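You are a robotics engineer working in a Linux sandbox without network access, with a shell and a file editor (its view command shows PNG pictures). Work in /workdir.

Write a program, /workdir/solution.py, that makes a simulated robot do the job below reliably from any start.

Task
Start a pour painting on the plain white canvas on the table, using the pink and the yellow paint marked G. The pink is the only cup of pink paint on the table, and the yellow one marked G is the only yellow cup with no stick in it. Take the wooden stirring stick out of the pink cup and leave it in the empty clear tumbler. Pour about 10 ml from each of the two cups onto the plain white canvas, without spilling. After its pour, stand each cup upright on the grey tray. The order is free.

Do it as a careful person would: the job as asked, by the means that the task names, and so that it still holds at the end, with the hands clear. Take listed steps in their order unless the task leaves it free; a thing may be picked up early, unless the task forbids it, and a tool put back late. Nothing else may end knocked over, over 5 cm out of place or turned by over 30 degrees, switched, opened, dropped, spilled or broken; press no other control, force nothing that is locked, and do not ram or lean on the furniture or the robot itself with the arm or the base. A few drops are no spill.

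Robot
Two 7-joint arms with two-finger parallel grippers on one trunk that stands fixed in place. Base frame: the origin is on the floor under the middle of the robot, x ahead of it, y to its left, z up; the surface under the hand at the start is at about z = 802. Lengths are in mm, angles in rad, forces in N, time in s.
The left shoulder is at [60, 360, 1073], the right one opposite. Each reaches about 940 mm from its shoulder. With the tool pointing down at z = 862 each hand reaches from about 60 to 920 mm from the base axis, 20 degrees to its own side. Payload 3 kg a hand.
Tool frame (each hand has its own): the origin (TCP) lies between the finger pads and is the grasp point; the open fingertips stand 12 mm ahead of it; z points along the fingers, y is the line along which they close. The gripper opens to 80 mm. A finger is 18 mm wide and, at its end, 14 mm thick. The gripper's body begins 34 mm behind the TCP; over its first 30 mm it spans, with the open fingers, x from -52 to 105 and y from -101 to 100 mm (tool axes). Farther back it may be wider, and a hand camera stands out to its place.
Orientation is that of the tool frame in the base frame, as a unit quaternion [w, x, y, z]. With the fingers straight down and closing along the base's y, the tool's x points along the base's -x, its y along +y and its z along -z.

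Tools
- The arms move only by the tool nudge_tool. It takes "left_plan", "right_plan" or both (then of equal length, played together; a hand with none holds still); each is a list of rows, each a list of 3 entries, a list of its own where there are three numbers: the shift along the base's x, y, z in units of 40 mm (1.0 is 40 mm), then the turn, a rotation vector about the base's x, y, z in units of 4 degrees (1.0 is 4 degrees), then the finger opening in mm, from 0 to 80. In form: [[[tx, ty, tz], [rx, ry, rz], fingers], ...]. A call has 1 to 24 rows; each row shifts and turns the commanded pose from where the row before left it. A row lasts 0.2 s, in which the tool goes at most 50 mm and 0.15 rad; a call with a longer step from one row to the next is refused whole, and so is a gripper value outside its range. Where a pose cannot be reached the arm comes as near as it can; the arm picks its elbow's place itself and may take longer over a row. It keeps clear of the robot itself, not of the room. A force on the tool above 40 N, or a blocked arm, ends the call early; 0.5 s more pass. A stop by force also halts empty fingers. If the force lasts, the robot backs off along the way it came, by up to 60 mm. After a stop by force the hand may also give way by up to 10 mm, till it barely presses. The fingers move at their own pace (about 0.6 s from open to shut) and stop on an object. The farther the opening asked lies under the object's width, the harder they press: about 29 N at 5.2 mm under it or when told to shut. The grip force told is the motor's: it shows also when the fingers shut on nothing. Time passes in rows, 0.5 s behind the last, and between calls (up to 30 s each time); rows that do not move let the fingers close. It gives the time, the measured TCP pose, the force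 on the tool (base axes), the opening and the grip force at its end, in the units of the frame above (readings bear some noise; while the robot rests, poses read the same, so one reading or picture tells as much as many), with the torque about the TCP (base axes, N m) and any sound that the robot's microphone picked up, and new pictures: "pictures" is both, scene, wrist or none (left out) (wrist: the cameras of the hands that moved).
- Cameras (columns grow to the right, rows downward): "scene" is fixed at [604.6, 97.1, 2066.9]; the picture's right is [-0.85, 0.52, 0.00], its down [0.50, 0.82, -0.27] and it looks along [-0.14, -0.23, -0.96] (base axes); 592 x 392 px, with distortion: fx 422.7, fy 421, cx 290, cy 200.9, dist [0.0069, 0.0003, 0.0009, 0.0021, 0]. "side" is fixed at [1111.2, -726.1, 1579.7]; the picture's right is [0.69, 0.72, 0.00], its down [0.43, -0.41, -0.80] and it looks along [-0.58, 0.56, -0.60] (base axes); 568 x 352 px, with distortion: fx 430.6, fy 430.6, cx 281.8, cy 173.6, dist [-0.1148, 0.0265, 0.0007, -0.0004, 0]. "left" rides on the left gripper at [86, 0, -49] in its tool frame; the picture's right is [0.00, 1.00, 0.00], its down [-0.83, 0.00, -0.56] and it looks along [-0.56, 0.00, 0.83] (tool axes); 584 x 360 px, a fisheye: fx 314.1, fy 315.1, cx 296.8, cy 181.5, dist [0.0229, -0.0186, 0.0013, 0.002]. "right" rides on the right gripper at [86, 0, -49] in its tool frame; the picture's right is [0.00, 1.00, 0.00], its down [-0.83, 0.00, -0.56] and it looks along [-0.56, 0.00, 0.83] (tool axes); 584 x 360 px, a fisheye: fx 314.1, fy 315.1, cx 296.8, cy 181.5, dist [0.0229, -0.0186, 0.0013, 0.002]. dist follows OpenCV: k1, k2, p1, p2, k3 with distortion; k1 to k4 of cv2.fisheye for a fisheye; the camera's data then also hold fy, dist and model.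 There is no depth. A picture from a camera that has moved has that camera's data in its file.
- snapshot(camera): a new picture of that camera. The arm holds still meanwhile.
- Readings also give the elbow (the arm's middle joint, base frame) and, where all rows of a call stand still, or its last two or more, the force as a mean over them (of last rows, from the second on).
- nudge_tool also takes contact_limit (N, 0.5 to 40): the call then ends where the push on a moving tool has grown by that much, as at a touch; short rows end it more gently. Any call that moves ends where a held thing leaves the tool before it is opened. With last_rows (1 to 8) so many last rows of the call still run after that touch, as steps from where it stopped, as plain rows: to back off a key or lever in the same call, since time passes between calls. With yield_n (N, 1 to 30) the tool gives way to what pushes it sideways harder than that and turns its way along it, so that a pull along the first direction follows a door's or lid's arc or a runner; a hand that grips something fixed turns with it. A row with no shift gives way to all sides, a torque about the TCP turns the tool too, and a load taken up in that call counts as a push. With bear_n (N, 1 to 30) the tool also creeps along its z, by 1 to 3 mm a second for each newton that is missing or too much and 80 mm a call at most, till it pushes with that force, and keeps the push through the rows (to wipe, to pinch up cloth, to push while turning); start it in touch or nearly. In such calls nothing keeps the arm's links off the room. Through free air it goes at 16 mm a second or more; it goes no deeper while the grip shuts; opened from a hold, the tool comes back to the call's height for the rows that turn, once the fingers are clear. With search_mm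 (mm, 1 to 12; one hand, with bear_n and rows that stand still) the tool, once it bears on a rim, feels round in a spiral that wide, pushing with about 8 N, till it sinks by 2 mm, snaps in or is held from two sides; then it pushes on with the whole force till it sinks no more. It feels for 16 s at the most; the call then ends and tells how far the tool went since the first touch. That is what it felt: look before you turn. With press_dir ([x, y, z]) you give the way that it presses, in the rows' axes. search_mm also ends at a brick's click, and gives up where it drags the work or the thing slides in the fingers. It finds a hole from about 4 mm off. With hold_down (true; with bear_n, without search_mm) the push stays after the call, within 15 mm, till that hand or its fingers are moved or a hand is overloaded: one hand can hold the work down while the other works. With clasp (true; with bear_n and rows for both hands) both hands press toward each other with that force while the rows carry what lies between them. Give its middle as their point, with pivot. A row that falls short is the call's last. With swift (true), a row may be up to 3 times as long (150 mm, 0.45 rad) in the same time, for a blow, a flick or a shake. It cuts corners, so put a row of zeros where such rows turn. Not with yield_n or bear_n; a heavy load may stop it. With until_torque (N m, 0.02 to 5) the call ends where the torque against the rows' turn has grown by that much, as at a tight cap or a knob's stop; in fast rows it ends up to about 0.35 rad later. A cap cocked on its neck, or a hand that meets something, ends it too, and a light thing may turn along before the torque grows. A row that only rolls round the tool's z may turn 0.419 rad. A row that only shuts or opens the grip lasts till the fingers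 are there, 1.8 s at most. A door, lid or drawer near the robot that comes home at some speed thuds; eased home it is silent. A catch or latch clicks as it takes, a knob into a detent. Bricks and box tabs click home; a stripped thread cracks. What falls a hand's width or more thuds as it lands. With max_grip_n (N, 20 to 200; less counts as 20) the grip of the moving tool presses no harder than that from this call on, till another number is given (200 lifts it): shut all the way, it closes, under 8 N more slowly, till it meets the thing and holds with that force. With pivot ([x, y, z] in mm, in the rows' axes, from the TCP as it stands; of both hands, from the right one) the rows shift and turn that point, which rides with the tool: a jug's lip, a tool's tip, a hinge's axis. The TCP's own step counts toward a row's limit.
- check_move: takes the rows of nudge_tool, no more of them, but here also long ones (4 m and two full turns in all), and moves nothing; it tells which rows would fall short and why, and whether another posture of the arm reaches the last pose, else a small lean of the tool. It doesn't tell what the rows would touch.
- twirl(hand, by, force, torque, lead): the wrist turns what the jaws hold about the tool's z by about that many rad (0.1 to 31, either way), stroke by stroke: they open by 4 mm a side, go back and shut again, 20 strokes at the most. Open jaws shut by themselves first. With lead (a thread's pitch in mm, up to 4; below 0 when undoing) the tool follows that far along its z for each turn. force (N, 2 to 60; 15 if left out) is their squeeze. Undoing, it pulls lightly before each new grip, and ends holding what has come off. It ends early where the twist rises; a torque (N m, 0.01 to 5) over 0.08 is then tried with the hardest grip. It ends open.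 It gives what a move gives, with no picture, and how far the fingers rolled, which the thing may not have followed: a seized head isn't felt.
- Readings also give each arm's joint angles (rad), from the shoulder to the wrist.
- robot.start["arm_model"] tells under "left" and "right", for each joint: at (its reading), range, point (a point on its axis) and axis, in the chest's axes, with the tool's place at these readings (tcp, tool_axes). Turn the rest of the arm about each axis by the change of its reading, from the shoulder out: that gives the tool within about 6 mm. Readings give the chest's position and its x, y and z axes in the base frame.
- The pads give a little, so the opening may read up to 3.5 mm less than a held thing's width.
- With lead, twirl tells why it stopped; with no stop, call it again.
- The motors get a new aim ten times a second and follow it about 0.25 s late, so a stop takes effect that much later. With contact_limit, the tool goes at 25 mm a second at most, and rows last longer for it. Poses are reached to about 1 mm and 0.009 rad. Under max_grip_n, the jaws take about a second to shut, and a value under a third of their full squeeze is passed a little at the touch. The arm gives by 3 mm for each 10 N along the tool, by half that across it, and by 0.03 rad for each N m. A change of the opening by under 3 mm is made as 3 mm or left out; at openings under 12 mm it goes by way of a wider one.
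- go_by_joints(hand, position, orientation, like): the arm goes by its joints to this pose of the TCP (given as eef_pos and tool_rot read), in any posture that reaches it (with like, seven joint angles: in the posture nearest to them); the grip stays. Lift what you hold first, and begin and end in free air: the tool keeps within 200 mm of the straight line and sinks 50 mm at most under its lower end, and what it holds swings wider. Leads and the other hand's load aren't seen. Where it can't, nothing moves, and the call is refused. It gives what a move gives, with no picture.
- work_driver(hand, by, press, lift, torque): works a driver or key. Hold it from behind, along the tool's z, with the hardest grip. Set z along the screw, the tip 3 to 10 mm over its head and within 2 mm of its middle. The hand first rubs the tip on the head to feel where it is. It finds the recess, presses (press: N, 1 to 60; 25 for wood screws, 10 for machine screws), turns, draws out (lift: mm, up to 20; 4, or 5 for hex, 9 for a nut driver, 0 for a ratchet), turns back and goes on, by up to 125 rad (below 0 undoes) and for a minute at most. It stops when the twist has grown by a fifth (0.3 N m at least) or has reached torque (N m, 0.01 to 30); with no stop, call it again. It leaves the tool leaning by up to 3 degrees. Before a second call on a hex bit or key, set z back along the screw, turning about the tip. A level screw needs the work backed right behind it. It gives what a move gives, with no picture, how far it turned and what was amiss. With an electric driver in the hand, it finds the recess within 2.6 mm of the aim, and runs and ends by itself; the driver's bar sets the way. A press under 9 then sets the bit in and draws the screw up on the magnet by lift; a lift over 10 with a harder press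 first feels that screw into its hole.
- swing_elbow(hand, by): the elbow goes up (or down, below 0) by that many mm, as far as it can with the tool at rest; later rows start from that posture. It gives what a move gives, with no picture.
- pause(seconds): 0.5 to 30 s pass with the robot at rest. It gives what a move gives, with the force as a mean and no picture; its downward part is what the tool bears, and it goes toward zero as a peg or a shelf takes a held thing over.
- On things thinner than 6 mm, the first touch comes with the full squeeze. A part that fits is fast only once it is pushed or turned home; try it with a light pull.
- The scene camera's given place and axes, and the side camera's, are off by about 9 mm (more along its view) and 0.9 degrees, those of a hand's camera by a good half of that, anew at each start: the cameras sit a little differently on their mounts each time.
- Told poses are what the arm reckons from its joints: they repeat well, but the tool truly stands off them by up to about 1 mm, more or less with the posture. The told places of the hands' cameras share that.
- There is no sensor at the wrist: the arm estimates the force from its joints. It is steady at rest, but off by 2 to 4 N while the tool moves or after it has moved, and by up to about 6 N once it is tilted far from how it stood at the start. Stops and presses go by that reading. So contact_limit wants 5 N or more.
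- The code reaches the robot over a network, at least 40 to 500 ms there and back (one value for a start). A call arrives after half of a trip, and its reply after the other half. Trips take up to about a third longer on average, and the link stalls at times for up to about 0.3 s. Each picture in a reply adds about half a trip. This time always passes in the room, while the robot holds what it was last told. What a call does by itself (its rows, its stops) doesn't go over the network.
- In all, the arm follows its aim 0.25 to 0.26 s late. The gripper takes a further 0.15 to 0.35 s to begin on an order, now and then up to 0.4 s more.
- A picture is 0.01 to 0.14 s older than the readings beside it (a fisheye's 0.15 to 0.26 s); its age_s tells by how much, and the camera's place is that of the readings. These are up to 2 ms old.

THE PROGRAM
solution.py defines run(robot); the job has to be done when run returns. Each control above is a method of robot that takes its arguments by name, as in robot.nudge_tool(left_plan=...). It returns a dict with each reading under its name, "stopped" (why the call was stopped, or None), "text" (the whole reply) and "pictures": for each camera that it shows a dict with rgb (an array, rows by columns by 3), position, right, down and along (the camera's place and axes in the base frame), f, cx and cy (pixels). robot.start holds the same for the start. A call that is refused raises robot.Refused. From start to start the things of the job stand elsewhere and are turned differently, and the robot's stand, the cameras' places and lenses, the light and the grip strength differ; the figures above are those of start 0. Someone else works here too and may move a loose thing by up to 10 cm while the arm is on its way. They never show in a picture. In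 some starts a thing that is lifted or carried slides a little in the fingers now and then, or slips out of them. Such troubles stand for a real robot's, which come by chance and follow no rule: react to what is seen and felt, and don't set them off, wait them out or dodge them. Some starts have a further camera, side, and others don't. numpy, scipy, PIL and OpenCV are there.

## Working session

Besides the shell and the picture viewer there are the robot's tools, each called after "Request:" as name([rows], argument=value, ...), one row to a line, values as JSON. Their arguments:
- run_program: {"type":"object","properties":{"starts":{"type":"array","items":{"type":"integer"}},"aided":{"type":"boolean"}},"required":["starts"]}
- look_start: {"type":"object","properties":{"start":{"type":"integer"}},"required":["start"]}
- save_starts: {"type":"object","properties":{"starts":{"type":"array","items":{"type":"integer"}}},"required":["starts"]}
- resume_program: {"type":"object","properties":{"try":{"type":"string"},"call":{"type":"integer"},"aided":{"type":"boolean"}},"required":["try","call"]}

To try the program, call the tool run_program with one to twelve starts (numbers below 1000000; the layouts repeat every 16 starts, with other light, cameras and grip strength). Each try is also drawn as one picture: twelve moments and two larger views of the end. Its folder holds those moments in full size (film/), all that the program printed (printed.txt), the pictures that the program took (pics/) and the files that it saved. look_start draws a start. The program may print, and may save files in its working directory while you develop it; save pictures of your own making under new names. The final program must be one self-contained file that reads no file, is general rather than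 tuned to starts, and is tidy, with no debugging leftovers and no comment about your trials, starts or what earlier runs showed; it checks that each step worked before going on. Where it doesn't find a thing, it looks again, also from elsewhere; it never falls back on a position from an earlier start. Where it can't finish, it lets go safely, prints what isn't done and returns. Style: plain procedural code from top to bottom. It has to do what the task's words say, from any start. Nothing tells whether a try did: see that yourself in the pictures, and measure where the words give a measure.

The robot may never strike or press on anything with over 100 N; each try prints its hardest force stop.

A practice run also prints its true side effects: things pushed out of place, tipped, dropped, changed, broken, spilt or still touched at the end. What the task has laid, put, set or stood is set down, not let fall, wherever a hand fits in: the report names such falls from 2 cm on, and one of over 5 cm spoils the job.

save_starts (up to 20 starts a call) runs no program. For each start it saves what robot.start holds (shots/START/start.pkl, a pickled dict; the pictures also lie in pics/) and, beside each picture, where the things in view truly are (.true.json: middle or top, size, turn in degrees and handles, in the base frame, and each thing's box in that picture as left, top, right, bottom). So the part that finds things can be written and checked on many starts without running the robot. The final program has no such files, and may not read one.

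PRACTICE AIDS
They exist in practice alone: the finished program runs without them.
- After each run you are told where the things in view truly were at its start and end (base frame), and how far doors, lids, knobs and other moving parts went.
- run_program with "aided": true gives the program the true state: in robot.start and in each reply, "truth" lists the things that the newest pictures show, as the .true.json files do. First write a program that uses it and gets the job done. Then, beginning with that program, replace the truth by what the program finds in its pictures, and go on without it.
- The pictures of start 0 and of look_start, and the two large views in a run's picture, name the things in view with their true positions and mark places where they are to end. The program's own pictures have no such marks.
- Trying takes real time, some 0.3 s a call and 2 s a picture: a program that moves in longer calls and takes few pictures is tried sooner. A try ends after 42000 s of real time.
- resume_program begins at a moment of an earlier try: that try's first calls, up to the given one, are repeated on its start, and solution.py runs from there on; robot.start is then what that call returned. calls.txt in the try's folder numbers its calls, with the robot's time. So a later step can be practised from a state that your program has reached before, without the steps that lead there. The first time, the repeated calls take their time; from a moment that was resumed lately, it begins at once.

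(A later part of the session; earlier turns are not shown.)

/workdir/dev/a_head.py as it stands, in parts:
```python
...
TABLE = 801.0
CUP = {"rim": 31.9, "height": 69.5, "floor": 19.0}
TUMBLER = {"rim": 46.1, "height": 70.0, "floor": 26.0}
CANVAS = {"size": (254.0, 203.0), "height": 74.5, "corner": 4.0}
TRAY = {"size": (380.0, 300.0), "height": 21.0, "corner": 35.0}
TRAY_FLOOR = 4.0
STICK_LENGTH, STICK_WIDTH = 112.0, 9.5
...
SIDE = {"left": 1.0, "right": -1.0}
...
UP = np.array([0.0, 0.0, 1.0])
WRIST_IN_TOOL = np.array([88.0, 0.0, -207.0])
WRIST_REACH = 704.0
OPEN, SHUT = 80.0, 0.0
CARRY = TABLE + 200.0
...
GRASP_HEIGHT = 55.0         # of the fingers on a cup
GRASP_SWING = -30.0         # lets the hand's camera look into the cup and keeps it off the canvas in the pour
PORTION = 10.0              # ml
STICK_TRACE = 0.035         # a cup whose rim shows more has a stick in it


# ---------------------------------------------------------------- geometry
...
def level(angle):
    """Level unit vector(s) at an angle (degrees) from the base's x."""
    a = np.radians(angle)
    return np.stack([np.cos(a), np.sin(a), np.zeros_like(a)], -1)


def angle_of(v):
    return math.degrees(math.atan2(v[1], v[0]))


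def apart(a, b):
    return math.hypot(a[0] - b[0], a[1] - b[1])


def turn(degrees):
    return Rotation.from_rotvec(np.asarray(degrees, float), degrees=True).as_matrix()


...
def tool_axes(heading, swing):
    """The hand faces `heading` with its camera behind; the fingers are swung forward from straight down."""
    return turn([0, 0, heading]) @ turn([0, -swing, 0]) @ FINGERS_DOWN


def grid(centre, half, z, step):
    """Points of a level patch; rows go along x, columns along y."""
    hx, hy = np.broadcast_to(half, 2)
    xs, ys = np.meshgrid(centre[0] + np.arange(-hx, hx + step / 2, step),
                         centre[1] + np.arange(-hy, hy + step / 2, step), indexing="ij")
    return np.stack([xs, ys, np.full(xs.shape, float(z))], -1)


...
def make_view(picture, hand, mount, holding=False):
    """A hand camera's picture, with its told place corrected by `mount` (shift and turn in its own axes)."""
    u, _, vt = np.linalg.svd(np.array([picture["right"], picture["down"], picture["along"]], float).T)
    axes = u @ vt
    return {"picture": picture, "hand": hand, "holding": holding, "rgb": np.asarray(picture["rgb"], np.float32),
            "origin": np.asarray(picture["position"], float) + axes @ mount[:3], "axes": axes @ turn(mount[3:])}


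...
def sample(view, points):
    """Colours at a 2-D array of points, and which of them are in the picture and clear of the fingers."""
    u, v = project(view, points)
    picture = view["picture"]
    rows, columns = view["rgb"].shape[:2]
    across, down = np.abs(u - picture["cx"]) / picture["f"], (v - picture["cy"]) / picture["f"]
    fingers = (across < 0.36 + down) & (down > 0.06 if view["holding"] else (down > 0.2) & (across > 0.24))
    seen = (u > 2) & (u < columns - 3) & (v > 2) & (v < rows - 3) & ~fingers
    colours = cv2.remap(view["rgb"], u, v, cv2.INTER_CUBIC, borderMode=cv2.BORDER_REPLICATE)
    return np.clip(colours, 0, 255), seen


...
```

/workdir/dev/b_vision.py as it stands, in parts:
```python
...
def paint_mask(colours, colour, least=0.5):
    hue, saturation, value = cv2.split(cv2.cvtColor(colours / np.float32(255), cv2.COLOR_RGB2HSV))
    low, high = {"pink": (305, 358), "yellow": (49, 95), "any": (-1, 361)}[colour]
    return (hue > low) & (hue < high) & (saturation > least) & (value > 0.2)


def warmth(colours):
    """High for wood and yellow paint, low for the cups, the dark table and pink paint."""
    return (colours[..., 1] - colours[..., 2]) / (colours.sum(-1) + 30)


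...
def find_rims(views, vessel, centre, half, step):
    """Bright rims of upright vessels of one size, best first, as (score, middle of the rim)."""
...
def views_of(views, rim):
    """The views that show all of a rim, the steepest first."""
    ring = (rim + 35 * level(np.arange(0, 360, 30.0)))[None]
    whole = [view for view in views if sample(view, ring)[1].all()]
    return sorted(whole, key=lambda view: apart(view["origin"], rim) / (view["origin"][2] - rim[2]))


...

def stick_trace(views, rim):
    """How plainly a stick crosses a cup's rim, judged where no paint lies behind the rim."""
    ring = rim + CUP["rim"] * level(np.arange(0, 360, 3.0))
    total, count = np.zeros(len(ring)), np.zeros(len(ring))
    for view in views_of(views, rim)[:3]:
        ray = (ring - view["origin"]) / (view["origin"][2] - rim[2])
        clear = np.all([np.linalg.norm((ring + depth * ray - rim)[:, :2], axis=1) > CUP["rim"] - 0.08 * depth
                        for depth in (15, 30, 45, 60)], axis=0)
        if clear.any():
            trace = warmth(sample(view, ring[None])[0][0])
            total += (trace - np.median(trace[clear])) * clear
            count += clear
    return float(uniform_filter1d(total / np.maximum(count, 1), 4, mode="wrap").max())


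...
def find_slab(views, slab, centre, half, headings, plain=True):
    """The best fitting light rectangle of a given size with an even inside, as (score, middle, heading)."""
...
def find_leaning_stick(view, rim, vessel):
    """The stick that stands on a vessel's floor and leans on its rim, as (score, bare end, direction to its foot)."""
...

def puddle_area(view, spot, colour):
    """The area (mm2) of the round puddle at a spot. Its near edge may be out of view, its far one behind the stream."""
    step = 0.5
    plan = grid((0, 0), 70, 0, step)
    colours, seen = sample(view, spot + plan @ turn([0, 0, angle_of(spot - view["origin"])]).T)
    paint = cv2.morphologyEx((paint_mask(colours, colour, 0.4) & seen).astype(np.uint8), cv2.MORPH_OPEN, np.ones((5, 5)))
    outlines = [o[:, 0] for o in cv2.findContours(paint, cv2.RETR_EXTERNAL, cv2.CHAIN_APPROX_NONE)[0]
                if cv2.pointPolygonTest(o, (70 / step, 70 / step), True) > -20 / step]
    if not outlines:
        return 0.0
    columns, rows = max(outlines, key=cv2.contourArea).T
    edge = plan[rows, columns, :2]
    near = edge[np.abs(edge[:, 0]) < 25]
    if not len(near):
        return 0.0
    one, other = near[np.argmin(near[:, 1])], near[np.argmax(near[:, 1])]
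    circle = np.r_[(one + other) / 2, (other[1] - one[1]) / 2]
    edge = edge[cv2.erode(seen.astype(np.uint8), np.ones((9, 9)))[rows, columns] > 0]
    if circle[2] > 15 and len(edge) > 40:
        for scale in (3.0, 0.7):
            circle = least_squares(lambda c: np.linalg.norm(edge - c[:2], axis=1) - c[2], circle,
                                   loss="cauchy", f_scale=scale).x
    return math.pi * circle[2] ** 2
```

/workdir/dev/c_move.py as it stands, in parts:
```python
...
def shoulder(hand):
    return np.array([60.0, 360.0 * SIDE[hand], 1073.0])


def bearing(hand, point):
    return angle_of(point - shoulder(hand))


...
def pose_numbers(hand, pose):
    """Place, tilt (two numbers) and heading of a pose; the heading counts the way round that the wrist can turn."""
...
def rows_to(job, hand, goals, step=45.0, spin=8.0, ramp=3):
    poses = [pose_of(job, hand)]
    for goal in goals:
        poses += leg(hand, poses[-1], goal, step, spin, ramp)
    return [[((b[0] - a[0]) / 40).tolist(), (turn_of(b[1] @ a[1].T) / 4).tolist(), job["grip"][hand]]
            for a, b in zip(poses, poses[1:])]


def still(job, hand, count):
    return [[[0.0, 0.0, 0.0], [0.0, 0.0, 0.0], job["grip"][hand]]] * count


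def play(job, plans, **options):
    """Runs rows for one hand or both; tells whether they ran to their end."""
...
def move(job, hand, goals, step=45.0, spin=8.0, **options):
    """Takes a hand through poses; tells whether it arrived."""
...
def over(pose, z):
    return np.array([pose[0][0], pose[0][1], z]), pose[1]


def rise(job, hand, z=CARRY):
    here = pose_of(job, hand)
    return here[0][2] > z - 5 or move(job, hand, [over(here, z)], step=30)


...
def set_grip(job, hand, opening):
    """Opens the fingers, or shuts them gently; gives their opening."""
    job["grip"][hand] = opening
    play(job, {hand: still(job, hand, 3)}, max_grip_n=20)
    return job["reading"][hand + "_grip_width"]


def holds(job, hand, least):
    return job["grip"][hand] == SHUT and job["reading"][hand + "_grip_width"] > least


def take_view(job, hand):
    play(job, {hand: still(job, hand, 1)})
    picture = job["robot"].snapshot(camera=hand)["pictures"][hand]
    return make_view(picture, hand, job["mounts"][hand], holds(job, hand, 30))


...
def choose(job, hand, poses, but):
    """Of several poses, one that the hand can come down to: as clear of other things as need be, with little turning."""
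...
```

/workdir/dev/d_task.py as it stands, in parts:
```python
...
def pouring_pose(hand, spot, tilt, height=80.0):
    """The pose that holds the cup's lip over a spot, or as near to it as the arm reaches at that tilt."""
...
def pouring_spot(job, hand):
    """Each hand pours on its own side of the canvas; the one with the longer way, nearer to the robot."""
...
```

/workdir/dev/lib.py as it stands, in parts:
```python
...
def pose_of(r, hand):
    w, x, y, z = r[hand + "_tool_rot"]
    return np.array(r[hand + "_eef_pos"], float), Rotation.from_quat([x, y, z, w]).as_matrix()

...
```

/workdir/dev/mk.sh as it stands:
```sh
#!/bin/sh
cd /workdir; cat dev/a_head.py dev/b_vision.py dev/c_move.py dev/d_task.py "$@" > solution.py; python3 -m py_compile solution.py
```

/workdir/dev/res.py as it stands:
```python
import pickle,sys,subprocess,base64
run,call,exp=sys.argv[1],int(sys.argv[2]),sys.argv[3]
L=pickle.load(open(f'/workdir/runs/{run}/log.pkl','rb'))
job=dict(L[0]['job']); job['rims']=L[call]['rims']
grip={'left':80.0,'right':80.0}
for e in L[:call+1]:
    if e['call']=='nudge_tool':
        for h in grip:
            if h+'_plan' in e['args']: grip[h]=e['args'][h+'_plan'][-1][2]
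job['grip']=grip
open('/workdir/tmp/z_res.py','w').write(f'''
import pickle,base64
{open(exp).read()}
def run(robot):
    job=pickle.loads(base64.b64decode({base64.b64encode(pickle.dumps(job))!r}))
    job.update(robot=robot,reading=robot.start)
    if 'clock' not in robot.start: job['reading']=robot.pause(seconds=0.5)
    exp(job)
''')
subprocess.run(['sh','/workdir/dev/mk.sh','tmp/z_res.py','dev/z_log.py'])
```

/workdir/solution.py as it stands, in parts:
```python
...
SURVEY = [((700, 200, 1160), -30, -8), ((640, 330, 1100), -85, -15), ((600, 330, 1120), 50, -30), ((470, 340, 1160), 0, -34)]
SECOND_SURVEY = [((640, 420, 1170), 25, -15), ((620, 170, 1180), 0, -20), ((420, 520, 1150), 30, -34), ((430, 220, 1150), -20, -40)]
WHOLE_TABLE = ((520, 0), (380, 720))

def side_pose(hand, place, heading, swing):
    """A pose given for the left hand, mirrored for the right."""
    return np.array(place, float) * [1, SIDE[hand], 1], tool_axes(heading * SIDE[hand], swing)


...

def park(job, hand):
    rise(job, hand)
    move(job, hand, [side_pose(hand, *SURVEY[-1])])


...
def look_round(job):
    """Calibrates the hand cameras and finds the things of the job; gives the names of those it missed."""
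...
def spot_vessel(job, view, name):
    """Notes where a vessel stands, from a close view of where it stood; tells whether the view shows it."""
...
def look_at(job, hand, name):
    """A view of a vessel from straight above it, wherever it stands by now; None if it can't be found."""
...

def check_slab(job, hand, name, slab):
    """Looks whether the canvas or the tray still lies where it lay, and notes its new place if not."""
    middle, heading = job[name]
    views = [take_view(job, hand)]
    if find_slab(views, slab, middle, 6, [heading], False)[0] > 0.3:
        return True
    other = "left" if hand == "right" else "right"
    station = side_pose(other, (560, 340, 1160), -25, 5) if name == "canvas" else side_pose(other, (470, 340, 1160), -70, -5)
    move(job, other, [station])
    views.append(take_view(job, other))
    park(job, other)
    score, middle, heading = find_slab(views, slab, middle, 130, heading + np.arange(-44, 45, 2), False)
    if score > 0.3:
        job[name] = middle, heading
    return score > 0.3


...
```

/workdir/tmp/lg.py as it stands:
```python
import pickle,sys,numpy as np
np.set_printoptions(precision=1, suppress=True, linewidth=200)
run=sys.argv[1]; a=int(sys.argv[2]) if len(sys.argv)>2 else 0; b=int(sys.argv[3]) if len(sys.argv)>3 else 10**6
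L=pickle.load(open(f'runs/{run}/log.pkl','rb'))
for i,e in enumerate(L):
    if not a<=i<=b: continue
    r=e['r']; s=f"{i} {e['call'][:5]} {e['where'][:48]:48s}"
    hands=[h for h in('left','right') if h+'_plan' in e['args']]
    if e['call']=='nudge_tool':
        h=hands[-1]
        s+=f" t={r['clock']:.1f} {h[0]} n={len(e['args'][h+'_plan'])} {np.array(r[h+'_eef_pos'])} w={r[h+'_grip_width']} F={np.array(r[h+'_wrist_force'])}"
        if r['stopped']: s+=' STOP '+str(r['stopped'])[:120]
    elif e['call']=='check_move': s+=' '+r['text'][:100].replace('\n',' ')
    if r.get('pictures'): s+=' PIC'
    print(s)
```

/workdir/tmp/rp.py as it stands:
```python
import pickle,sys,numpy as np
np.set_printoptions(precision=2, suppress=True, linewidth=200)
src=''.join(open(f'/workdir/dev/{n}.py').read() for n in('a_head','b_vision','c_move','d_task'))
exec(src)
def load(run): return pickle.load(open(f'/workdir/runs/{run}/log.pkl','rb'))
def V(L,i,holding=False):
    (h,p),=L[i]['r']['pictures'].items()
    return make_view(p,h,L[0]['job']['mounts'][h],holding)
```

View /workdir/tmp/m.png

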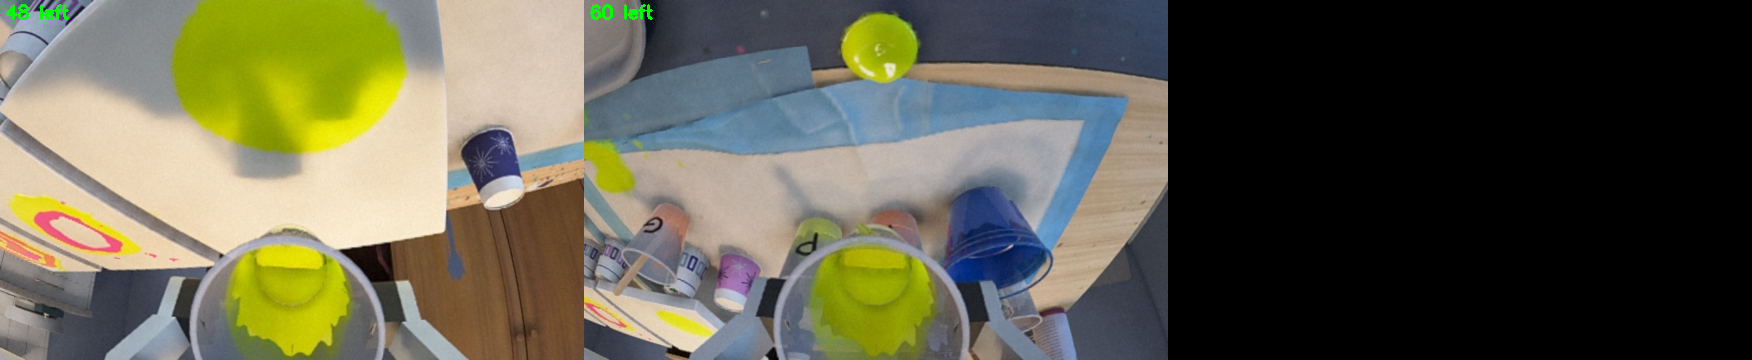

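```bash
cd /workdir && cat > tmp/xc.py <<'EOF'
def dump(job,hand,spot,colour):
    high=CARRY-spot[2]+15
    move(job, hand, [pouring_pose(hand, spot, 35, high)], step=15, spin=3)
    s2=np.array([860.,job['canvas'][0][1]+200. if hand=='left' else -330,TABLE]) if hand=='left' else np.array([520.,-330,TABLE])
    move(job, hand, [pouring_pose(hand, s2, 35, 215)], step=22, spin=3)
    move(job, hand, [pouring_pose(hand, s2, 60, 210), pouring_pose(hand, s2, 108, 210)], step=15, spin=3)
    job['reading']=job['robot'].pause(seconds=30)
    take_view(job,hand)
def dip(job,hand,spot,tilt,hold,rest=55,spin=6):
    rows=rows_to(job,hand,[pouring_pose(hand,spot,tilt)],spin=spin,ramp=1)
    back=[[[-x for x in a],[-x for x in b],g] for a,b,g in rows[::-1]]
    play(job,{hand:rows+still(job,hand,hold)+back})
def areas(job,hand,spot,colour,waits):
    out=[]
    for w in waits:
        job['reading']=job['robot'].pause(seconds=w)
        out.append(round(puddle_area(make_view(job['robot'].snapshot(camera=hand)['pictures'][hand],hand,job['mounts'][hand],True),spot,colour)))
    return out
EOF
cat tmp/xc.py > tmp/x1.py; cat >> tmp/x1.py <<'EOF'
def exp(job):
    hand,colour='left','yellow'
    spot=pouring_spot(job,hand)
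    for tilt in np.arange(66,85,1.5):
        move(job,hand,[pouring_pose(hand,spot,tilt-18)])
        dip(job,hand,spot,tilt,12)
        a=areas(job,hand,spot,colour,(1,3))
        print(tilt,a)
        if a[-1]>5000: break
    print(areas(job,hand,spot,colour,(5,)))
    dump(job,hand,spot,colour)
EOF
python3 dev/res.py 009_start0 93 tmp/x1.py
```

```text
(no output)
```

Request:
resume_program(try="009_start0", call=93, aided=true)

```text
start 0: the program ran to its end; ended at 286 s after 69 calls; force stops 0; side effects: cup G yellow tipped; spilled 14 ml, which were soaked up; cup G yellow is still touched; picture: runs/011_start0/film.png
truly, at the start (base frame, mm): pink-tipped cup-g stirring stick middle [443.0, -267.0, 853.0], turned -12.0 degrees; plastic tumbler middle [337.0, -426.0, 836.0], turned 18.0 degrees; paint cup middle [459.0, -270.0, 836.0], turned -90.0 degrees; white canvas middle [842.0, -7.0, 868.0], turned -91.0 degrees; drip tray middle [326.0, -6.0, 811.0], turned -87.0 degrees; paint cup middle [344.0, 341.0, 835.0], turned -45.0 degrees; orange-tipped cup-g stirring stick middle [634.0, 73.0, 856.0], turned 99.0 degrees; paint cup middle [631.0, 89.0, 837.0], turned -90.0 degrees; yellow-tipped cup-p stirring stick middle [644.0, 249.0, 854.0], turned 36.0 degrees; paper cup middle [724.0, 138.0, 831.0], turned -58.0 degrees; paper cup middle [714.0, 66.0, 831.0], turned -82.0 degrees; paint cup middle [656.0, 258.0, 837.0], turned -90.0 degrees; orange-tipped cup-p stirring stick middle [660.0, 337.0, 854.0], turned -150.0 degrees; paper cup middle [731.0, 294.0, 831.0], turned -70.0 degrees; paint cup middle [647.0, 330.0, 837.0], turned -90.0 degrees; orange-tipped cup-a stirring stick middle [625.0, -361.0, 856.0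], turned -108.0 degrees
truly, at the end (base frame, mm): pink-tipped cup-g stirring stick middle [323.0, -424.0, 848.0], turned -14.0 degrees; plastic tumbler middle [337.0, -426.0, 836.0], turned 18.0 degrees; paint cup middle [459.0, -270.0, 836.0], turned -90.0 degrees; white canvas middle [842.0, -7.0, 868.0], turned -91.0 degrees; drip tray middle [326.0, -6.0, 811.0], turned -87.0 degrees; paint cup middle [879.0, 191.0, 1018.0], turned -120.0 degrees; paper cup middle [968.0, 150.0, 831.0], turned -50.0 degrees; paper cup middle [953.0, 305.0, 831.0], turned -90.0 degrees; paper cup middle [724.0, 138.0, 831.0], turned -58.0 degrees; paper cup middle [945.0, 69.0, 831.0], turned -89.0 degrees; paper cup middle [731.0, 294.0, 831.0], turned -70.0 degrees; plastic tumbler middle [925.0, 393.0, 863.0], turned -90.0 degrees; paper cup middle [714.0, 66.0, 831.0], turned -82.0 degrees; plastic tumbler middle [839.0, 397.0, 838.0], turned -90.0 degrees; lilac-tipped stirring stick middle [850.0, 408.0, 848.0], turned -135.0 degrees; yellow-tipped cup-p stirring stick middle [644.0, 249.0, 854.0], turned 36.0 degrees
```

```bash
cd /workdir && cat runs/011_start0/out.txt
```

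```text
66.0 [0, 0]
67.5 [0, 0]
69.0 [0, 0]
70.5 [0, 0]
72.0 [133, 143]
73.5 [1290, 1356]
75.0 [2470, 2677]
76.5 [3661, 3949]
78.0 [4588, 4924]
79.5 [5365, 5679]
[5704]
```

```bash
cd /workdir && ls runs | tail -4
cat tmp/xc.py > tmp/x1.py; cat >> tmp/x1.py <<'EOF'
def exp(job):
    hand,colour='left','yellow'
    spot=pouring_spot(job,hand)
    for tilt in (74,74,74,74,75,75):
        move(job,hand,[pouring_pose(hand,spot,tilt-18)])
        dip(job,hand,spot,tilt,12)
        a=areas(job,hand,spot,colour,(0.5,0.5,1,2))
        print(tilt,a)
    print(areas(job,hand,spot,colour,(5,)))
    dump(job,hand,spot,colour)
EOF
python3 dev/res.py 009_start0 93 tmp/x1.py
```

```text
009_start0
009_start3
010_start0
011_start0
```

Request:
resume_program(try="009_start0", call=93, aided=true)

```text
start 0: the program ran to its end; ended at 248 s after 69 calls; force stops 0; side effects: cup G yellow tipped; spilled 20 ml, which were soaked up; cup G yellow is still touched; picture: runs/012_start0/film.png
truly, at the start (base frame, mm): pink-tipped cup-g stirring stick middle [443.0, -267.0, 853.0], turned -12.0 degrees; plastic tumbler middle [337.0, -426.0, 836.0], turned 18.0 degrees; paint cup middle [459.0, -270.0, 836.0], turned -90.0 degrees; white canvas middle [842.0, -7.0, 868.0], turned -91.0 degrees; drip tray middle [326.0, -6.0, 811.0], turned -87.0 degrees; paint cup middle [344.0, 341.0, 835.0], turned -45.0 degrees; orange-tipped cup-g stirring stick middle [634.0, 73.0, 856.0], turned 99.0 degrees; paint cup middle [631.0, 89.0, 837.0], turned -90.0 degrees; yellow-tipped cup-p stirring stick middle [644.0, 249.0, 854.0], turned 36.0 degrees; paper cup middle [724.0, 138.0, 831.0], turned -58.0 degrees; paper cup middle [714.0, 66.0, 831.0], turned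 -82.0 degrees; paint cup middle [656.0, 258.0, 837.0], turned -90.0 degrees; orange-tipped cup-p stirring stick middle [660.0, 337.0, 854.0], turned -150.0 degrees; paper cup middle [731.0, 294.0, 831.0], turned -70.0 degrees; paint cup middle [647.0, 330.0, 837.0], turned -90.0 degrees; orange-tipped cup-a stirring stick middle [625.0, -361.0, 856.0], turned -108.0 degrees
truly, at the end (base frame, mm): pink-tipped cup-g stirring stick middle [323.0, -424.0, 848.0], turned -14.0 degrees; plastic tumbler middle [337.0, -426.0, 836.0], turned 18.0 degrees; paint cup middle [459.0, -270.0, 836.0], turned -90.0 degrees; white canvas middle [842.0, -7.0, 868.0], turned -91.0 degrees; drip tray middle [326.0, -6.0, 811.0], turned -87.0 degrees; paint cup middle [878.0, 189.0, 1019.0], turned -118.0 degrees; paper cup middle [968.0, 150.0, 831.0], turned -50.0 degrees; paper cup middle [953.0, 305.0, 831.0], turned -90.0 degrees; paper cup middle [724.0, 138.0, 831.0], turned -58.0 degrees; paper cup middle [945.0, 69.0, 831.0], turned -89.0 degrees; paper cup middle [731.0, 294.0, 831.0], turned -70.0 degrees; plastic tumbler middle [925.0, 393.0, 863.0], turned -90.0 degrees; paper cup middle [714.0, 66.0, 831.0], turned -82.0 degrees; plastic tumbler middle [839.0, 397.0, 838.0], turned -90.0 degrees; lilac-tipped stirring stick middle [850.0, 408.0, 848.0], turned -135.0 degrees; yellow-tipped cup-p stirring stick middle [644.0, 249.0, 854.0], turned 36.0 degrees
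```

```bash
cd /workdir && cat runs/$(ls runs | tail -1)/out.txt; python3 tmp/lg.py 009_start3 | grep -n "pour" | cut -c1-110 | sed -n '1,9p;48,62p'
```

```text
74 [1675, 1757, 1823, 1820]
74 [2444, 2557, 2659, 2663]
74 [2697, 2730, 2725, 2728]
74 [2729, 2724, 2727, 2727]
75 [2734, 2735, 2732, 2736]
75 [2734, 2728, 2730, 2732]
[2731]
60:59 nudge move<pour                                        t=86.7 r n=11 [ 685.7 -159.  1015.6] w=49.4 F=[ 1
61:60 nudge move<pour                                        t=89.4 r n=11 [ 816.9 -116.5 1015.2] w=49.4 F=[-0
62:61 nudge take_view<check_slab<pour                        t=90.2 r n=1 [ 816.8 -116.6 1015.3] w=49.4 F=[-0.
63:62 snaps take_view<check_slab<pour                        PIC
64:63 nudge move<pour                                        t=92.6 r n=8 [877.5 -98.  996.4] w=49.4 F=[ 2.2 -
65:64 nudge move<pour                                        t=94.4 r n=6 [898.8 -90.6 955.4] w=49.4 F=[ 0.5 -
66:65 nudge take_view<pour                                   t=95.1 r n=1 [898.8 -90.9 955.5] w=49.4 F=[ 0.5 -
67:66 snaps take_view<pour                                   PIC
68:67 nudge pour                                             t=96.1 r n=1 [898.8 -91.  955.2] w=49.4 F=[ 0.4 -
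137:136 nudge move<pour                                        t=176.7 l n=15 [ 650.5   74.6 1014.9] w=49.2 F=
138:137 nudge move<pour                                        t=179.5 l n=11 [ 776.    13.5 1015.6] w=49.2 F=
139:138 nudge take_view<check_slab<pour                        t=180.2 l n=1 [ 775.8   13.4 1015.8] w=49.2 F=[
140:139 snaps take_view<check_slab<pour                        PIC
141:140 nudge move<pour                                        t=182.6 l n=8 [832.7 -13.9 996.2] w=49.2 F=[-1.
142:141 nudge move<pour                                        t=184.3 l n=6 [848.8 -21.1 955.6] w=49.2 F=[-0.
143:142 nudge take_view<pour                                   t=185.2 l n=1 [848.7 -21.  955.6] w=49.2 F=[-0.
144:143 snaps take_view<pour                                   PIC
145:144 nudge pour                                             t=186.1 l n=1 [848.7 -21.  955.6] w=49.2 F=[-0.
146:145 nudge pour                                             t=186.9 l n=1 [846.8 -20.7 954.8] w=49.2 F=[-0.
147:146 nudge pour                                             t=187.8 l n=1 [846.3 -20.6 956.3] w=49.2 F=[-0.
148:147 nudge pour                                             t=188.6 l n=1 [845.5 -20.1 955.5] w=49.2 F=[-0.
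149:148 nudge pour                                             t=189.4 l n=1 [846.3 -19.5 954.6] w=49.2 F=[0.5
150:149 nudge pour                                             t=190.3 l n=1 [844.5 -20.  956.2] w=49.2 F=[-1.
151:150 nudge pour                                             t=191.1 l n=1 [844.8 -19.4 955.4] w=49.2 F=[-0.
```

```bash
cd /workdir && cat > tmp/t1.py <<'EOF'
exec(open('tmp/rp.py').read())
L=load('010_start0')
print([j['range'] for j in L[0]['r']['arm_model']['left']['joints']] if 'arm_model' in L[0]['r'] and 'joints' in L[0]['r']['arm_model']['left'] else L[0]['r'].get('arm_model',{}).get('left'))
for run,idx in (('010_start0',(1,10,20,29,52)),('012_start0',(66,)),('009_start3',(65,90,142,158))):
    L=load(run)
    for i in idx:
        e=L[i]; h='left' if 'left_plan' in e['args'] else 'right'
        job={'reading':e['r']}
        print(run,i,pose_numbers(h,pose_of(job,h)),e['r'][h+'_joint angles'],e['r'][h+'_elbow'])
EOF
python3 tmp/t1.py; cat dev/lib.py | sed -n '/def fk/,$p'
```

```text
{'at': [0.30631, 0.21607, 0.08604, 1.64375, -0.0192, 1.28247, 0.39724], 'range': [[-2.86234, 2.86234], [-1.72788, 1.72788], [-2.86234, 2.86234], [0.10472, 3.03687], [-2.86234, 2.86234], [-0.57596, 3.12414], [-3.64774, 2.07694]], 'point': [[60.0, 360.0, 0.0], [60.0, 360.0, 0.0], [124.6, 339.6, 308.6], [199.0, 308.6, 291.0], [561.0, 159.1, 261.0], [561.0, 159.1, 261.0], [642.2, 125.2, 154.0]], 'axis': [[0.0, 0.0, -1.0], [0.3016, 0.9534, 0.0], [-0.2045, 0.0647, -0.9767], [0.3804, 0.9246, -0.0184], [-0.8846, 0.3696, 0.2842], [0.3855, 0.9227, 0.0], [-0.0001, 0.0001, 1.0]], 'slides': [False, False, False, False, False, False, False], 'tcp': [642.2, 125.1, 54.0], 'tool_axes': [[-1.0, -0.0014, -0.0001], [-0.0014, 1.0, -0.0001], [0.0001, -0.0001, -1.0]]}
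010_start0 1 [797.6   30.5  955.2    0.36 -33.06 -23.96] [0.323, 0.723, 0.11, 1.525, -0.188, 0.325, 0.126] [314.0, 265.8, 1256.0]
010_start0 10 [795.1   31.8  955.1    0.03 -41.31 -24.3 ] [0.337, 0.712, 0.075, 1.623, -0.209, 0.089, 0.154] [311.0, 264.8, 1258.9]
010_start0 20 [792.6   32.3  955.8   -0.22 -46.04 -23.96] [0.374, 0.712, 0.024, 1.667, -0.216, -0.04, 0.187] [309.9, 260.1, 1258.2]
010_start0 29 [790.3   32.8  956.1   -0.19 -50.18 -24.36] [0.394, 0.721, -0.007, 1.698, -0.22, -0.159, 0.197] [310.1, 257.1, 1256.0]
010_start0 52 [492.8  329.1  950.5   -0.02 -54.05  -3.99] [-1.066, -0.777, 1.421, 2.782, 2.566, 0.531, -1.881] [29.1, 133.8, 1306.9]
012_start0 66 [ 859.3   194.   1011.9    -0.3   -77.86  -11.8 ] [1.154, 1.342, -1.335, 1.529, 2.855, 0.517, -1.641] [259.8, 106.9, 1125.9]
009_start3 65 [898.8  -90.9  955.5   -0.15 -31.71  17.83] [0.089, 1.072, 0.407, 0.944, -0.499, 0.644, 0.204] [370.1, -300.0, 1158.0]
009_start3 90 [894.5  -91.8  956.1    0.01 -41.9   18.  ] [0.07, 0.991, 0.339, 1.159, -0.576, 0.323, 0.323] [364.0, -311.0, 1181.0]
009_start3 142 [848.7  -21.   955.6   -0.03 -32.04 -25.85] [0.389, 0.995, 0.099, 1.026, -0.126, 0.565, 0.054] [343.0, 234.9, 1176.0]
009_start3 158 [842.7  -18.   955.1   -0.08 -44.99 -25.76] [0.396, 0.923, 0.063, 1.276, -0.15, 0.161, 0.103] [336.0, 238.8, 1198.0]
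def fk(model, q, chest=(0, 0, 1073.0)):
    R, t = np.eye(3), np.zeros(3)
    pts, axes = [], []
    for p, a, d in zip(np.array(model["point"]), np.array(model["axis"]), np.asarray(q) - model["at"]):
        pts.append(R @ p + t + chest)
        axes.append(R @ a)
        Q = turn(unit(a) * d)
        R, t = R @ Q, t + R @ (p - Q @ p)
    return R @ model["tcp"] + t + chest, R @ np.array(model["tool_axes"]).T, np.array(pts), np.array(axes)

def ik(model, p, R, q0, margin=0.05, iters=80):
    lo, hi = np.array(model["range"]).T
    q = np.array(q0, float)
    for _ in range(iters):
        tp, tR, pts, axes = fk(model, q)
        e = np.r_[p - tp, 300 * rotvec(R @ tR.T)]
        if np.linalg.norm(e) < 0.2:
            break
        J = np.vstack([np.cross(axes, tp - pts).T, 300 * axes.T])
        dq = J.T @ np.linalg.solve(J @ J.T + 100 * np.eye(6), e)
        q = np.clip(q + dq * min(1, 0.3 / np.abs(dq).max()), lo + margin, hi - margin)
    return q, np.linalg.norm(e)
```

```bash
cd /workdir && cp -r dev tmp/dev_v1 && python3 - <<'EOF'
import re
def sub(path,a,b):
    s=open(path).read(); assert s.count(a)==1,(path,a,s.count(a)); open(path,'w').write(s.replace(a,b))
sub('dev/a_head.py','(across > 0.24))','(across > 0.28))')
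sub('dev/a_head.py','''PORTION = 10.0              # ml
''','''PORTION = 10.0              # ml
PORTION_AREA = 5550.0       # mm2 of canvas that a portion covers once it has spread
STICK_HOLD = 11.0           # of the fingers from the stick's bare end
''')
sub('dev/b_vision.py','''"""The views that show all of a rim, the steepest first."""''','''"""The views that show most of a rim, the steepest first."""''')
sub('dev/b_vision.py','if sample(view, ring)[1].all()]','if sample(view, ring)[1].mean() > 0.8]')
sub('dev/b_vision.py','''        clear = np.all([np.linalg.norm((ring + depth * ray - rim)[:, :2], axis=1) > CUP["rim"] - 0.08 * depth
                        for depth in (15, 30, 45, 60)], axis=0)
        if clear.any():
            trace = warmth(sample(view, ring[None])[0][0])
''','''        colours, seen = sample(view, ring[None])
        clear = seen[0] & np.all([np.linalg.norm((ring + depth * ray - rim)[:, :2], axis=1) > CUP["rim"] - 0.08 * depth
                                  for depth in (15, 30, 45, 60)], axis=0)
        if clear.any():
            trace = warmth(colours[0])
''')
sub('dev/b_vision.py','''def puddle_area(''','''def held_slant(view, pose):
    """The angle from the fingers toward the camera at which the held stick's painted end shows, or None."""
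    slants = np.arange(-40.0, 52.0, 0.5)
    arc = (STICK_LENGTH - STICK_HOLD) * level(slants)[:, [1, 2, 0]]
    colours, _ = sample(view, pose[0] + np.array([arc + [0, y, 0] for y in (-2, 0, 2)]) @ pose[1].T)
    painted = uniform_filter1d(paint_mask(colours, "pink", 0.35).mean(0), 5) > 0.5
    return float(slants[painted].max()) if painted.any() else None


def puddle_area(''')
sub('dev/b_vision.py','''def stick_trace(''','''def holds_stick(view, rim):
    """Whether the stick's painted end shows at the bottom of a tumbler."""
    floor = grid(rim, 34, TABLE + 10, 1)
    inside = np.linalg.norm((floor - rim)[..., :2], axis=-1) < 34
    return np.sum(paint_mask(sample(view, floor)[0], "pink", 0.35) & inside) > 20


def stick_trace(''')
EOF
python3 - <<'EOF'
s=open('/workdir/dev/d_task.py').read()
head=s[:s.index('def check_slab(')]
head=head.replace('''WHOLE_TABLE =''','''WATCH = ((600, 370, 1190), -90, 10)
WHOLE_TABLE =''').replace('''def park(job, hand):
    rise(job, hand)
    move(job, hand, [side_pose(hand, *SURVEY[-1])])''','''def park(job, hand):
    """Takes a hand out of the way, to where its camera overlooks the canvas and the tray."""
    rise(job, hand)
    move(job, hand, [side_pose(hand, *WATCH)])''')
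open('/workdir/dev/d_look.py','w').write(head+'''def spot_slab(job, name, slab):
    """Notes where the canvas or the tray lies by now; tells whether it was found."""
    middle, heading = job[name]
    views = [take_view(job, hand) for hand in SIDE]
    stays = find_slab(views, slab, middle, 4, [heading], False)[0]
    score, middle, heading = find_slab(views, slab, middle, 120, heading + np.arange(-44, 45, 2), False)
    print("slab", name, round(stays, 2), round(score, 2), middle - job[name][0])
    if score > max(stays + 0.1, 0.3):
        job[name] = middle, heading
    return max(score, stays) > 0.2
''')
EOF
cat > dev/d_task.py <<'EOF'


# ---------------------------------------------------------------- the stick

def take_stick(job, hand):
    """One try at taking the stick out of the pink cup; gives its slant in the fingers, or None."""
    def grasp_from(view):
        score, tip, down = find_leaning_stick(view, job["rims"]["pink"], CUP)
        print("stick", round(score, 2), tip, down)
        return ((tip + STICK_HOLD * down, tool_axes(angle_of(-down), 0)), down) if score > 0.3 else (None, None)

    view = look_at(job, hand, "pink")
    aim, _ = grasp_from(view) if view else (None, None)
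    if aim is None or not move(job, hand, [over(aim, CARRY), over(aim, aim[0][2] + 50)]):
        return None
    view = take_view(job, hand)
    grasp, down = grasp_from(view) if spot_vessel(job, view, "pink") else (None, None)
    if grasp is None or apart(aim[0], grasp[0]) > 12:
        return None
    job["grip"][hand] = 36.0
    if not (move(job, hand, [over(grasp, grasp[0][2] + 30)]) and move(job, hand, [grasp], step=5, contact_limit=8)):
        return None
    set_grip(job, hand, SHUT)
    rise(job, hand)
    return math.degrees(math.acos(-down[2])) if holds(job, hand, 1.0) else None


def leave_stick(job, hand, slant, name, vessel):
    """One try at standing the held stick in a vessel, leaning toward the rim; tells whether it was let go there."""
    lean = 26.0 if name == "tumbler" else 12.0

    def standing(heading):
        foot = job["rims"][name] * [1, 1, 0] + (TABLE + 5) * UP - (vessel["floor"] - 9) * level(heading)
        return foot - (STICK_LENGTH - STICK_HOLD) * tool_axes(heading, -lean)[:, 2], tool_axes(heading, slant - lean)

    rim = job["rims"][name]
    goal = choose(job, hand, [standing(bearing(hand, rim) + heading) for heading in range(-90, 200, 15)], name)
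    if goal is None:
        return False
    heading = pose_numbers(hand, goal)[5]
    move(job, hand, [(over(goal, CARRY)[0], tool_axes(heading, -8))], step=30)
    view = take_view(job, hand)
    print("slant", slant, held_slant(view, pose_of(job, hand)))
    slant = held_slant(view, pose_of(job, hand)) or slant
    if not spot_vessel(job, view, name) or apart(rim, job["rims"][name]) > 15:
        look_at(job, hand, name)
        return False
    rim, goal = job["rims"][name], standing(heading)
    if not holds(job, hand, 1.0) or not move(job, hand, [over(goal, CARRY - 15)]):
        return False
    if not move(job, hand, [over(goal, goal[0][2] + 15)], step=15):
        return False
    below = find_rims([take_view(job, hand)], vessel, rim, 60, 0.75)
    print("below", below[:1], rim)
    if not holds(job, hand, 1.0) or not any(apart(rim, found) < 10 for _, found in below):
        return False
    move(job, hand, [goal], step=3, contact_limit=6)
    set_grip(job, hand, 30.0)
    return True


def move_stick(job, hand):
    """Gets the stick from the pink cup into the tumbler; tells whether it is there."""
    for attempt in range(5):
        job["grip"][hand] = OPEN
        view = look_at(job, hand, "tumbler")
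        if view is None or holds_stick(view, job["rims"]["tumbler"]) or attempt == 4:
            return view is not None and holds_stick(view, job["rims"]["tumbler"])
        slant = take_stick(job, hand)
        for name, vessel in 3 * [("tumbler", TUMBLER)] + 2 * [("pink", CUP)]:
            if slant is not None and holds(job, hand, 1.0):
                leave_stick(job, hand, slant, name, vessel)
            rise(job, hand)


# ---------------------------------------------------------------- the cups

def upright_poses(hand, foot):
    """The ways to hold a cup that stands on a point."""
    return [(foot + GRASP_HEIGHT * UP, tool_axes(bearing(hand, foot) + heading, GRASP_SWING))
            for heading in range(-105, 196, 15)]


def take_cup(job, hand, colour):
    """One try at picking a cup up."""
    job["grip"][hand] = OPEN
    if look_at(job, hand, colour) is None:
        return False
    rim = job["rims"][colour]
    grasp = choose(job, hand, upright_poses(hand, rim - CUP["height"] * UP), colour)
    if grasp is None or not move(job, hand, [over(grasp, CARRY - 20), over(grasp, rim[2] + 45)]):
        return False
    if not spot_vessel(job, take_view(job, hand), colour) or apart(rim, job["rims"][colour]) > 10:
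        return False
    grasp = job["rims"][colour] + (GRASP_HEIGHT - CUP["height"]) * UP, grasp[1]
    if not (move(job, hand, [over(grasp, rim[2] + 22)]) and move(job, hand, [grasp], step=5, contact_limit=8)):
        return False
    if not 42 < set_grip(job, hand, SHUT) < 66:
        set_grip(job, hand, OPEN)
        return False
    take_view(job, hand)
    move(job, hand, [over(grasp, CARRY)], step=20)
    return holds(job, hand, 30)


def pouring_pose(hand, spot, tilt, height=80.0):
    """The pose that holds the cup's lip over a spot, or as near to it as the arm reaches at that tilt."""
    heading = bearing(hand, spot)
    axes = tool_axes(heading, GRASP_SWING + tilt)
    lip = axes @ tool_axes(0, GRASP_SWING).T @ [-CUP["rim"], 0, CUP["height"] - GRASP_HEIGHT - 5]
    camera_edge = axes @ [105, 0, -34]
    place = spot - lip * [1, 1, 0] + max(height, 21 - camera_edge[2]) * UP
    wrist = place + axes @ WRIST_IN_TOOL - shoulder(hand)
    too_far = math.hypot(wrist[0], wrist[1]) - math.sqrt(WRIST_REACH ** 2 - wrist[2] ** 2)
    return place - max(too_far, 0.0) * level(heading), axes


def pouring_spot(job, hand):
    """Each hand pours on its own side of the canvas; the one with the longer way, nearer to the robot."""
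    middle, heading = job["canvas"]
    along = level(heading) * (1 if level(heading)[0] > 0 else -1)
    across = np.cross(UP, along)
    return middle + along * (-66 if hand == job["farther"] else -15) + across * SIDE[hand] * 43


def dip(job, hand, spot, tilt, seconds):
    """Tips the cup for a while and back in one call, so that no delay can lengthen the flow."""
    there = rows_to(job, hand, [pouring_pose(hand, spot, tilt)], spin=6.5, ramp=1)
    back = [[[-n for n in shift], [-n for n in spin], grip] for shift, spin, grip in reversed(there)]
    return play(job, {hand: there + still(job, hand, round(seconds / 0.2)) + back})


def poured(job, hand, spot, colour):
    """The ml of a colour on the canvas, once its puddle has spread. A wider puddle is also a little deeper."""
    job["reading"] = job["robot"].pause(seconds=2.5)
    return PORTION * (puddle_area(take_view(job, hand), spot, colour) / PORTION_AREA) ** 1.25


def pour(job, hand, colour):
    """Pours in small dips, each a little steeper, till the puddle holds a portion; gives the ml poured."""
    spot = pouring_spot(job, hand)
    high = CARRY + 15 - spot[2]
    before = pouring_pose(hand, spot - 220 * level(bearing(hand, spot)), 0, high)
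    ready = (move(job, hand, [before], step=30, spin=6) and holds(job, hand, 30)
             and move(job, hand, [pouring_pose(hand, spot, 30, high)], step=22, spin=4)
             and spot_slab(job, "canvas", CANVAS))
    spot = pouring_spot(job, hand)
    tilt, seconds, amount = 57.0, 2.4, 0.0
    while ready and holds(job, hand, 30) and amount < PORTION - 0.6 and tilt < 93:
        ready = (move(job, hand, [pouring_pose(hand, spot, min(tilt - 18, 64))], step=15, spin=4)
                 and dip(job, hand, spot, tilt, seconds))
        if ready:
            amount = poured(job, hand, spot, colour)
            print(colour, round(tilt, 1), round(seconds, 1), round(amount, 2))
            tilt += 3.0 if amount < 0.05 else 1.5
            seconds = float(np.clip(0.9 * (PORTION - amount), 0.8, 2.4))
    if holds(job, hand, 30) and apart(pose_of(job, hand)[0], spot) < 150:
        move(job, hand, [pouring_pose(hand, spot, 30, high), before], step=22, spin=5)
    return amount


def tray_spot(job, hand):
    middle, heading = job["tray"]
    across = max((level(heading + 90 * quarter) for quarter in range(4)), key=lambda way: way[1])
    return middle * [1, 1, 0] + 80 * SIDE[hand] * across + 30 * np.cross(across, UP) + (TABLE + TRAY_FLOOR) * UP


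def set_down(job, hand, colour, goal):
    """Lowers the held cup till it stands, and lets go."""
    if not move(job, hand, [over(goal, goal[0][2] + 25)], step=20):
        return False
    for _ in range(3):
        move(job, hand, [over(goal, goal[0][2] - 8)], step=2, contact_limit=6)
        print("down at", pose_of(job, hand)[0] - goal[0], job["reading"][hand + "_wrist_force"])
        if pose_of(job, hand)[0][2] < goal[0][2] + 4:
            break
    set_grip(job, hand, OPEN)
    job["rims"][colour] = goal[0] * [1, 1, 0] + (TABLE + CUP["height"]) * UP
    move(job, hand, [over(goal, goal[0][2] + 60)], step=12)
    return True


def stand_cup(job, hand, colour):
    """One try at standing the held cup on the tray."""
    foot = tray_spot(job, hand)
    goal = choose(job, hand, upright_poses(hand, foot), colour)
    if goal is None or not (rise(job, hand) and move(job, hand, [over(goal, CARRY)], step=30, spin=6)):
        return False
    move(job, hand, [over(goal, goal[0][2] + 85)], step=20)
    if not spot_slab(job, "tray", TRAY) or apart(foot, tray_spot(job, hand)) > 10 or not holds(job, hand, 30):
        return False
    return set_down(job, hand, colour, goal)


def on_tray(job, hand, colour):
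    """Looks whether a cup stands upright on the tray."""
    middle, heading = job["tray"]
    if look_at(job, hand, colour) is None:
        return False
    offset = (job["rims"][colour] - middle) @ turn([0, 0, heading])
    return bool(np.all(np.abs(offset[:2]) < np.array(TRAY["size"]) / 2 - 40))


def use_cup(job, hand, colour):
    """Takes a cup, pours from it and stands it on the tray."""
    amount = 0.0
    for _ in range(4):
        if not take_cup(job, hand, colour):
            continue
        if amount < PORTION - 1.5:
            amount = max(amount, pour(job, hand, colour))
        if abs(amount - PORTION) < 2.5:
            job["done"].add(f"pouring about {PORTION:.0f} ml of {colour} onto the canvas")
        for _ in range(3):
            if holds(job, hand, 30):
                stand_cup(job, hand, colour)
        if holds(job, hand, 30):
            return
        job["grip"][hand] = OPEN
        if on_tray(job, hand, colour):
            job["done"].add(f"standing the {colour} cup on the tray")
            return


def run(robot):
    job = {"robot": robot, "reading": robot.start, "grip": dict.fromkeys(SIDE, OPEN),
           "mounts": dict.fromkeys(SIDE, np.zeros(6)), "rims": {}, "clutter": [], "done": set()}
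    print(look_round(job), job["rims"], job["canvas"], job["tray"])
    job["farther"] = max(SIDE, key=lambda side: apart(job["canvas"][0], shoulder(side)))
    park(job, "left")
    print("stick done", move_stick(job, "right"))
    for hand, colour in (("right", "pink"), ("left", "yellow")):
        use_cup(job, hand, colour)
        park(job, hand)
    print(job["done"])
EOF
sed -i 's#dev/c_move.py dev/d_task.py#dev/c_move.py dev/d_look.py dev/d_task.py#' dev/mk.sh; sed -i "s/'c_move','d_task'/'c_move','d_look','d_task'/" tmp/rp.py; sh dev/mk.sh dev/z_log.py
```

```text
(no output)
```

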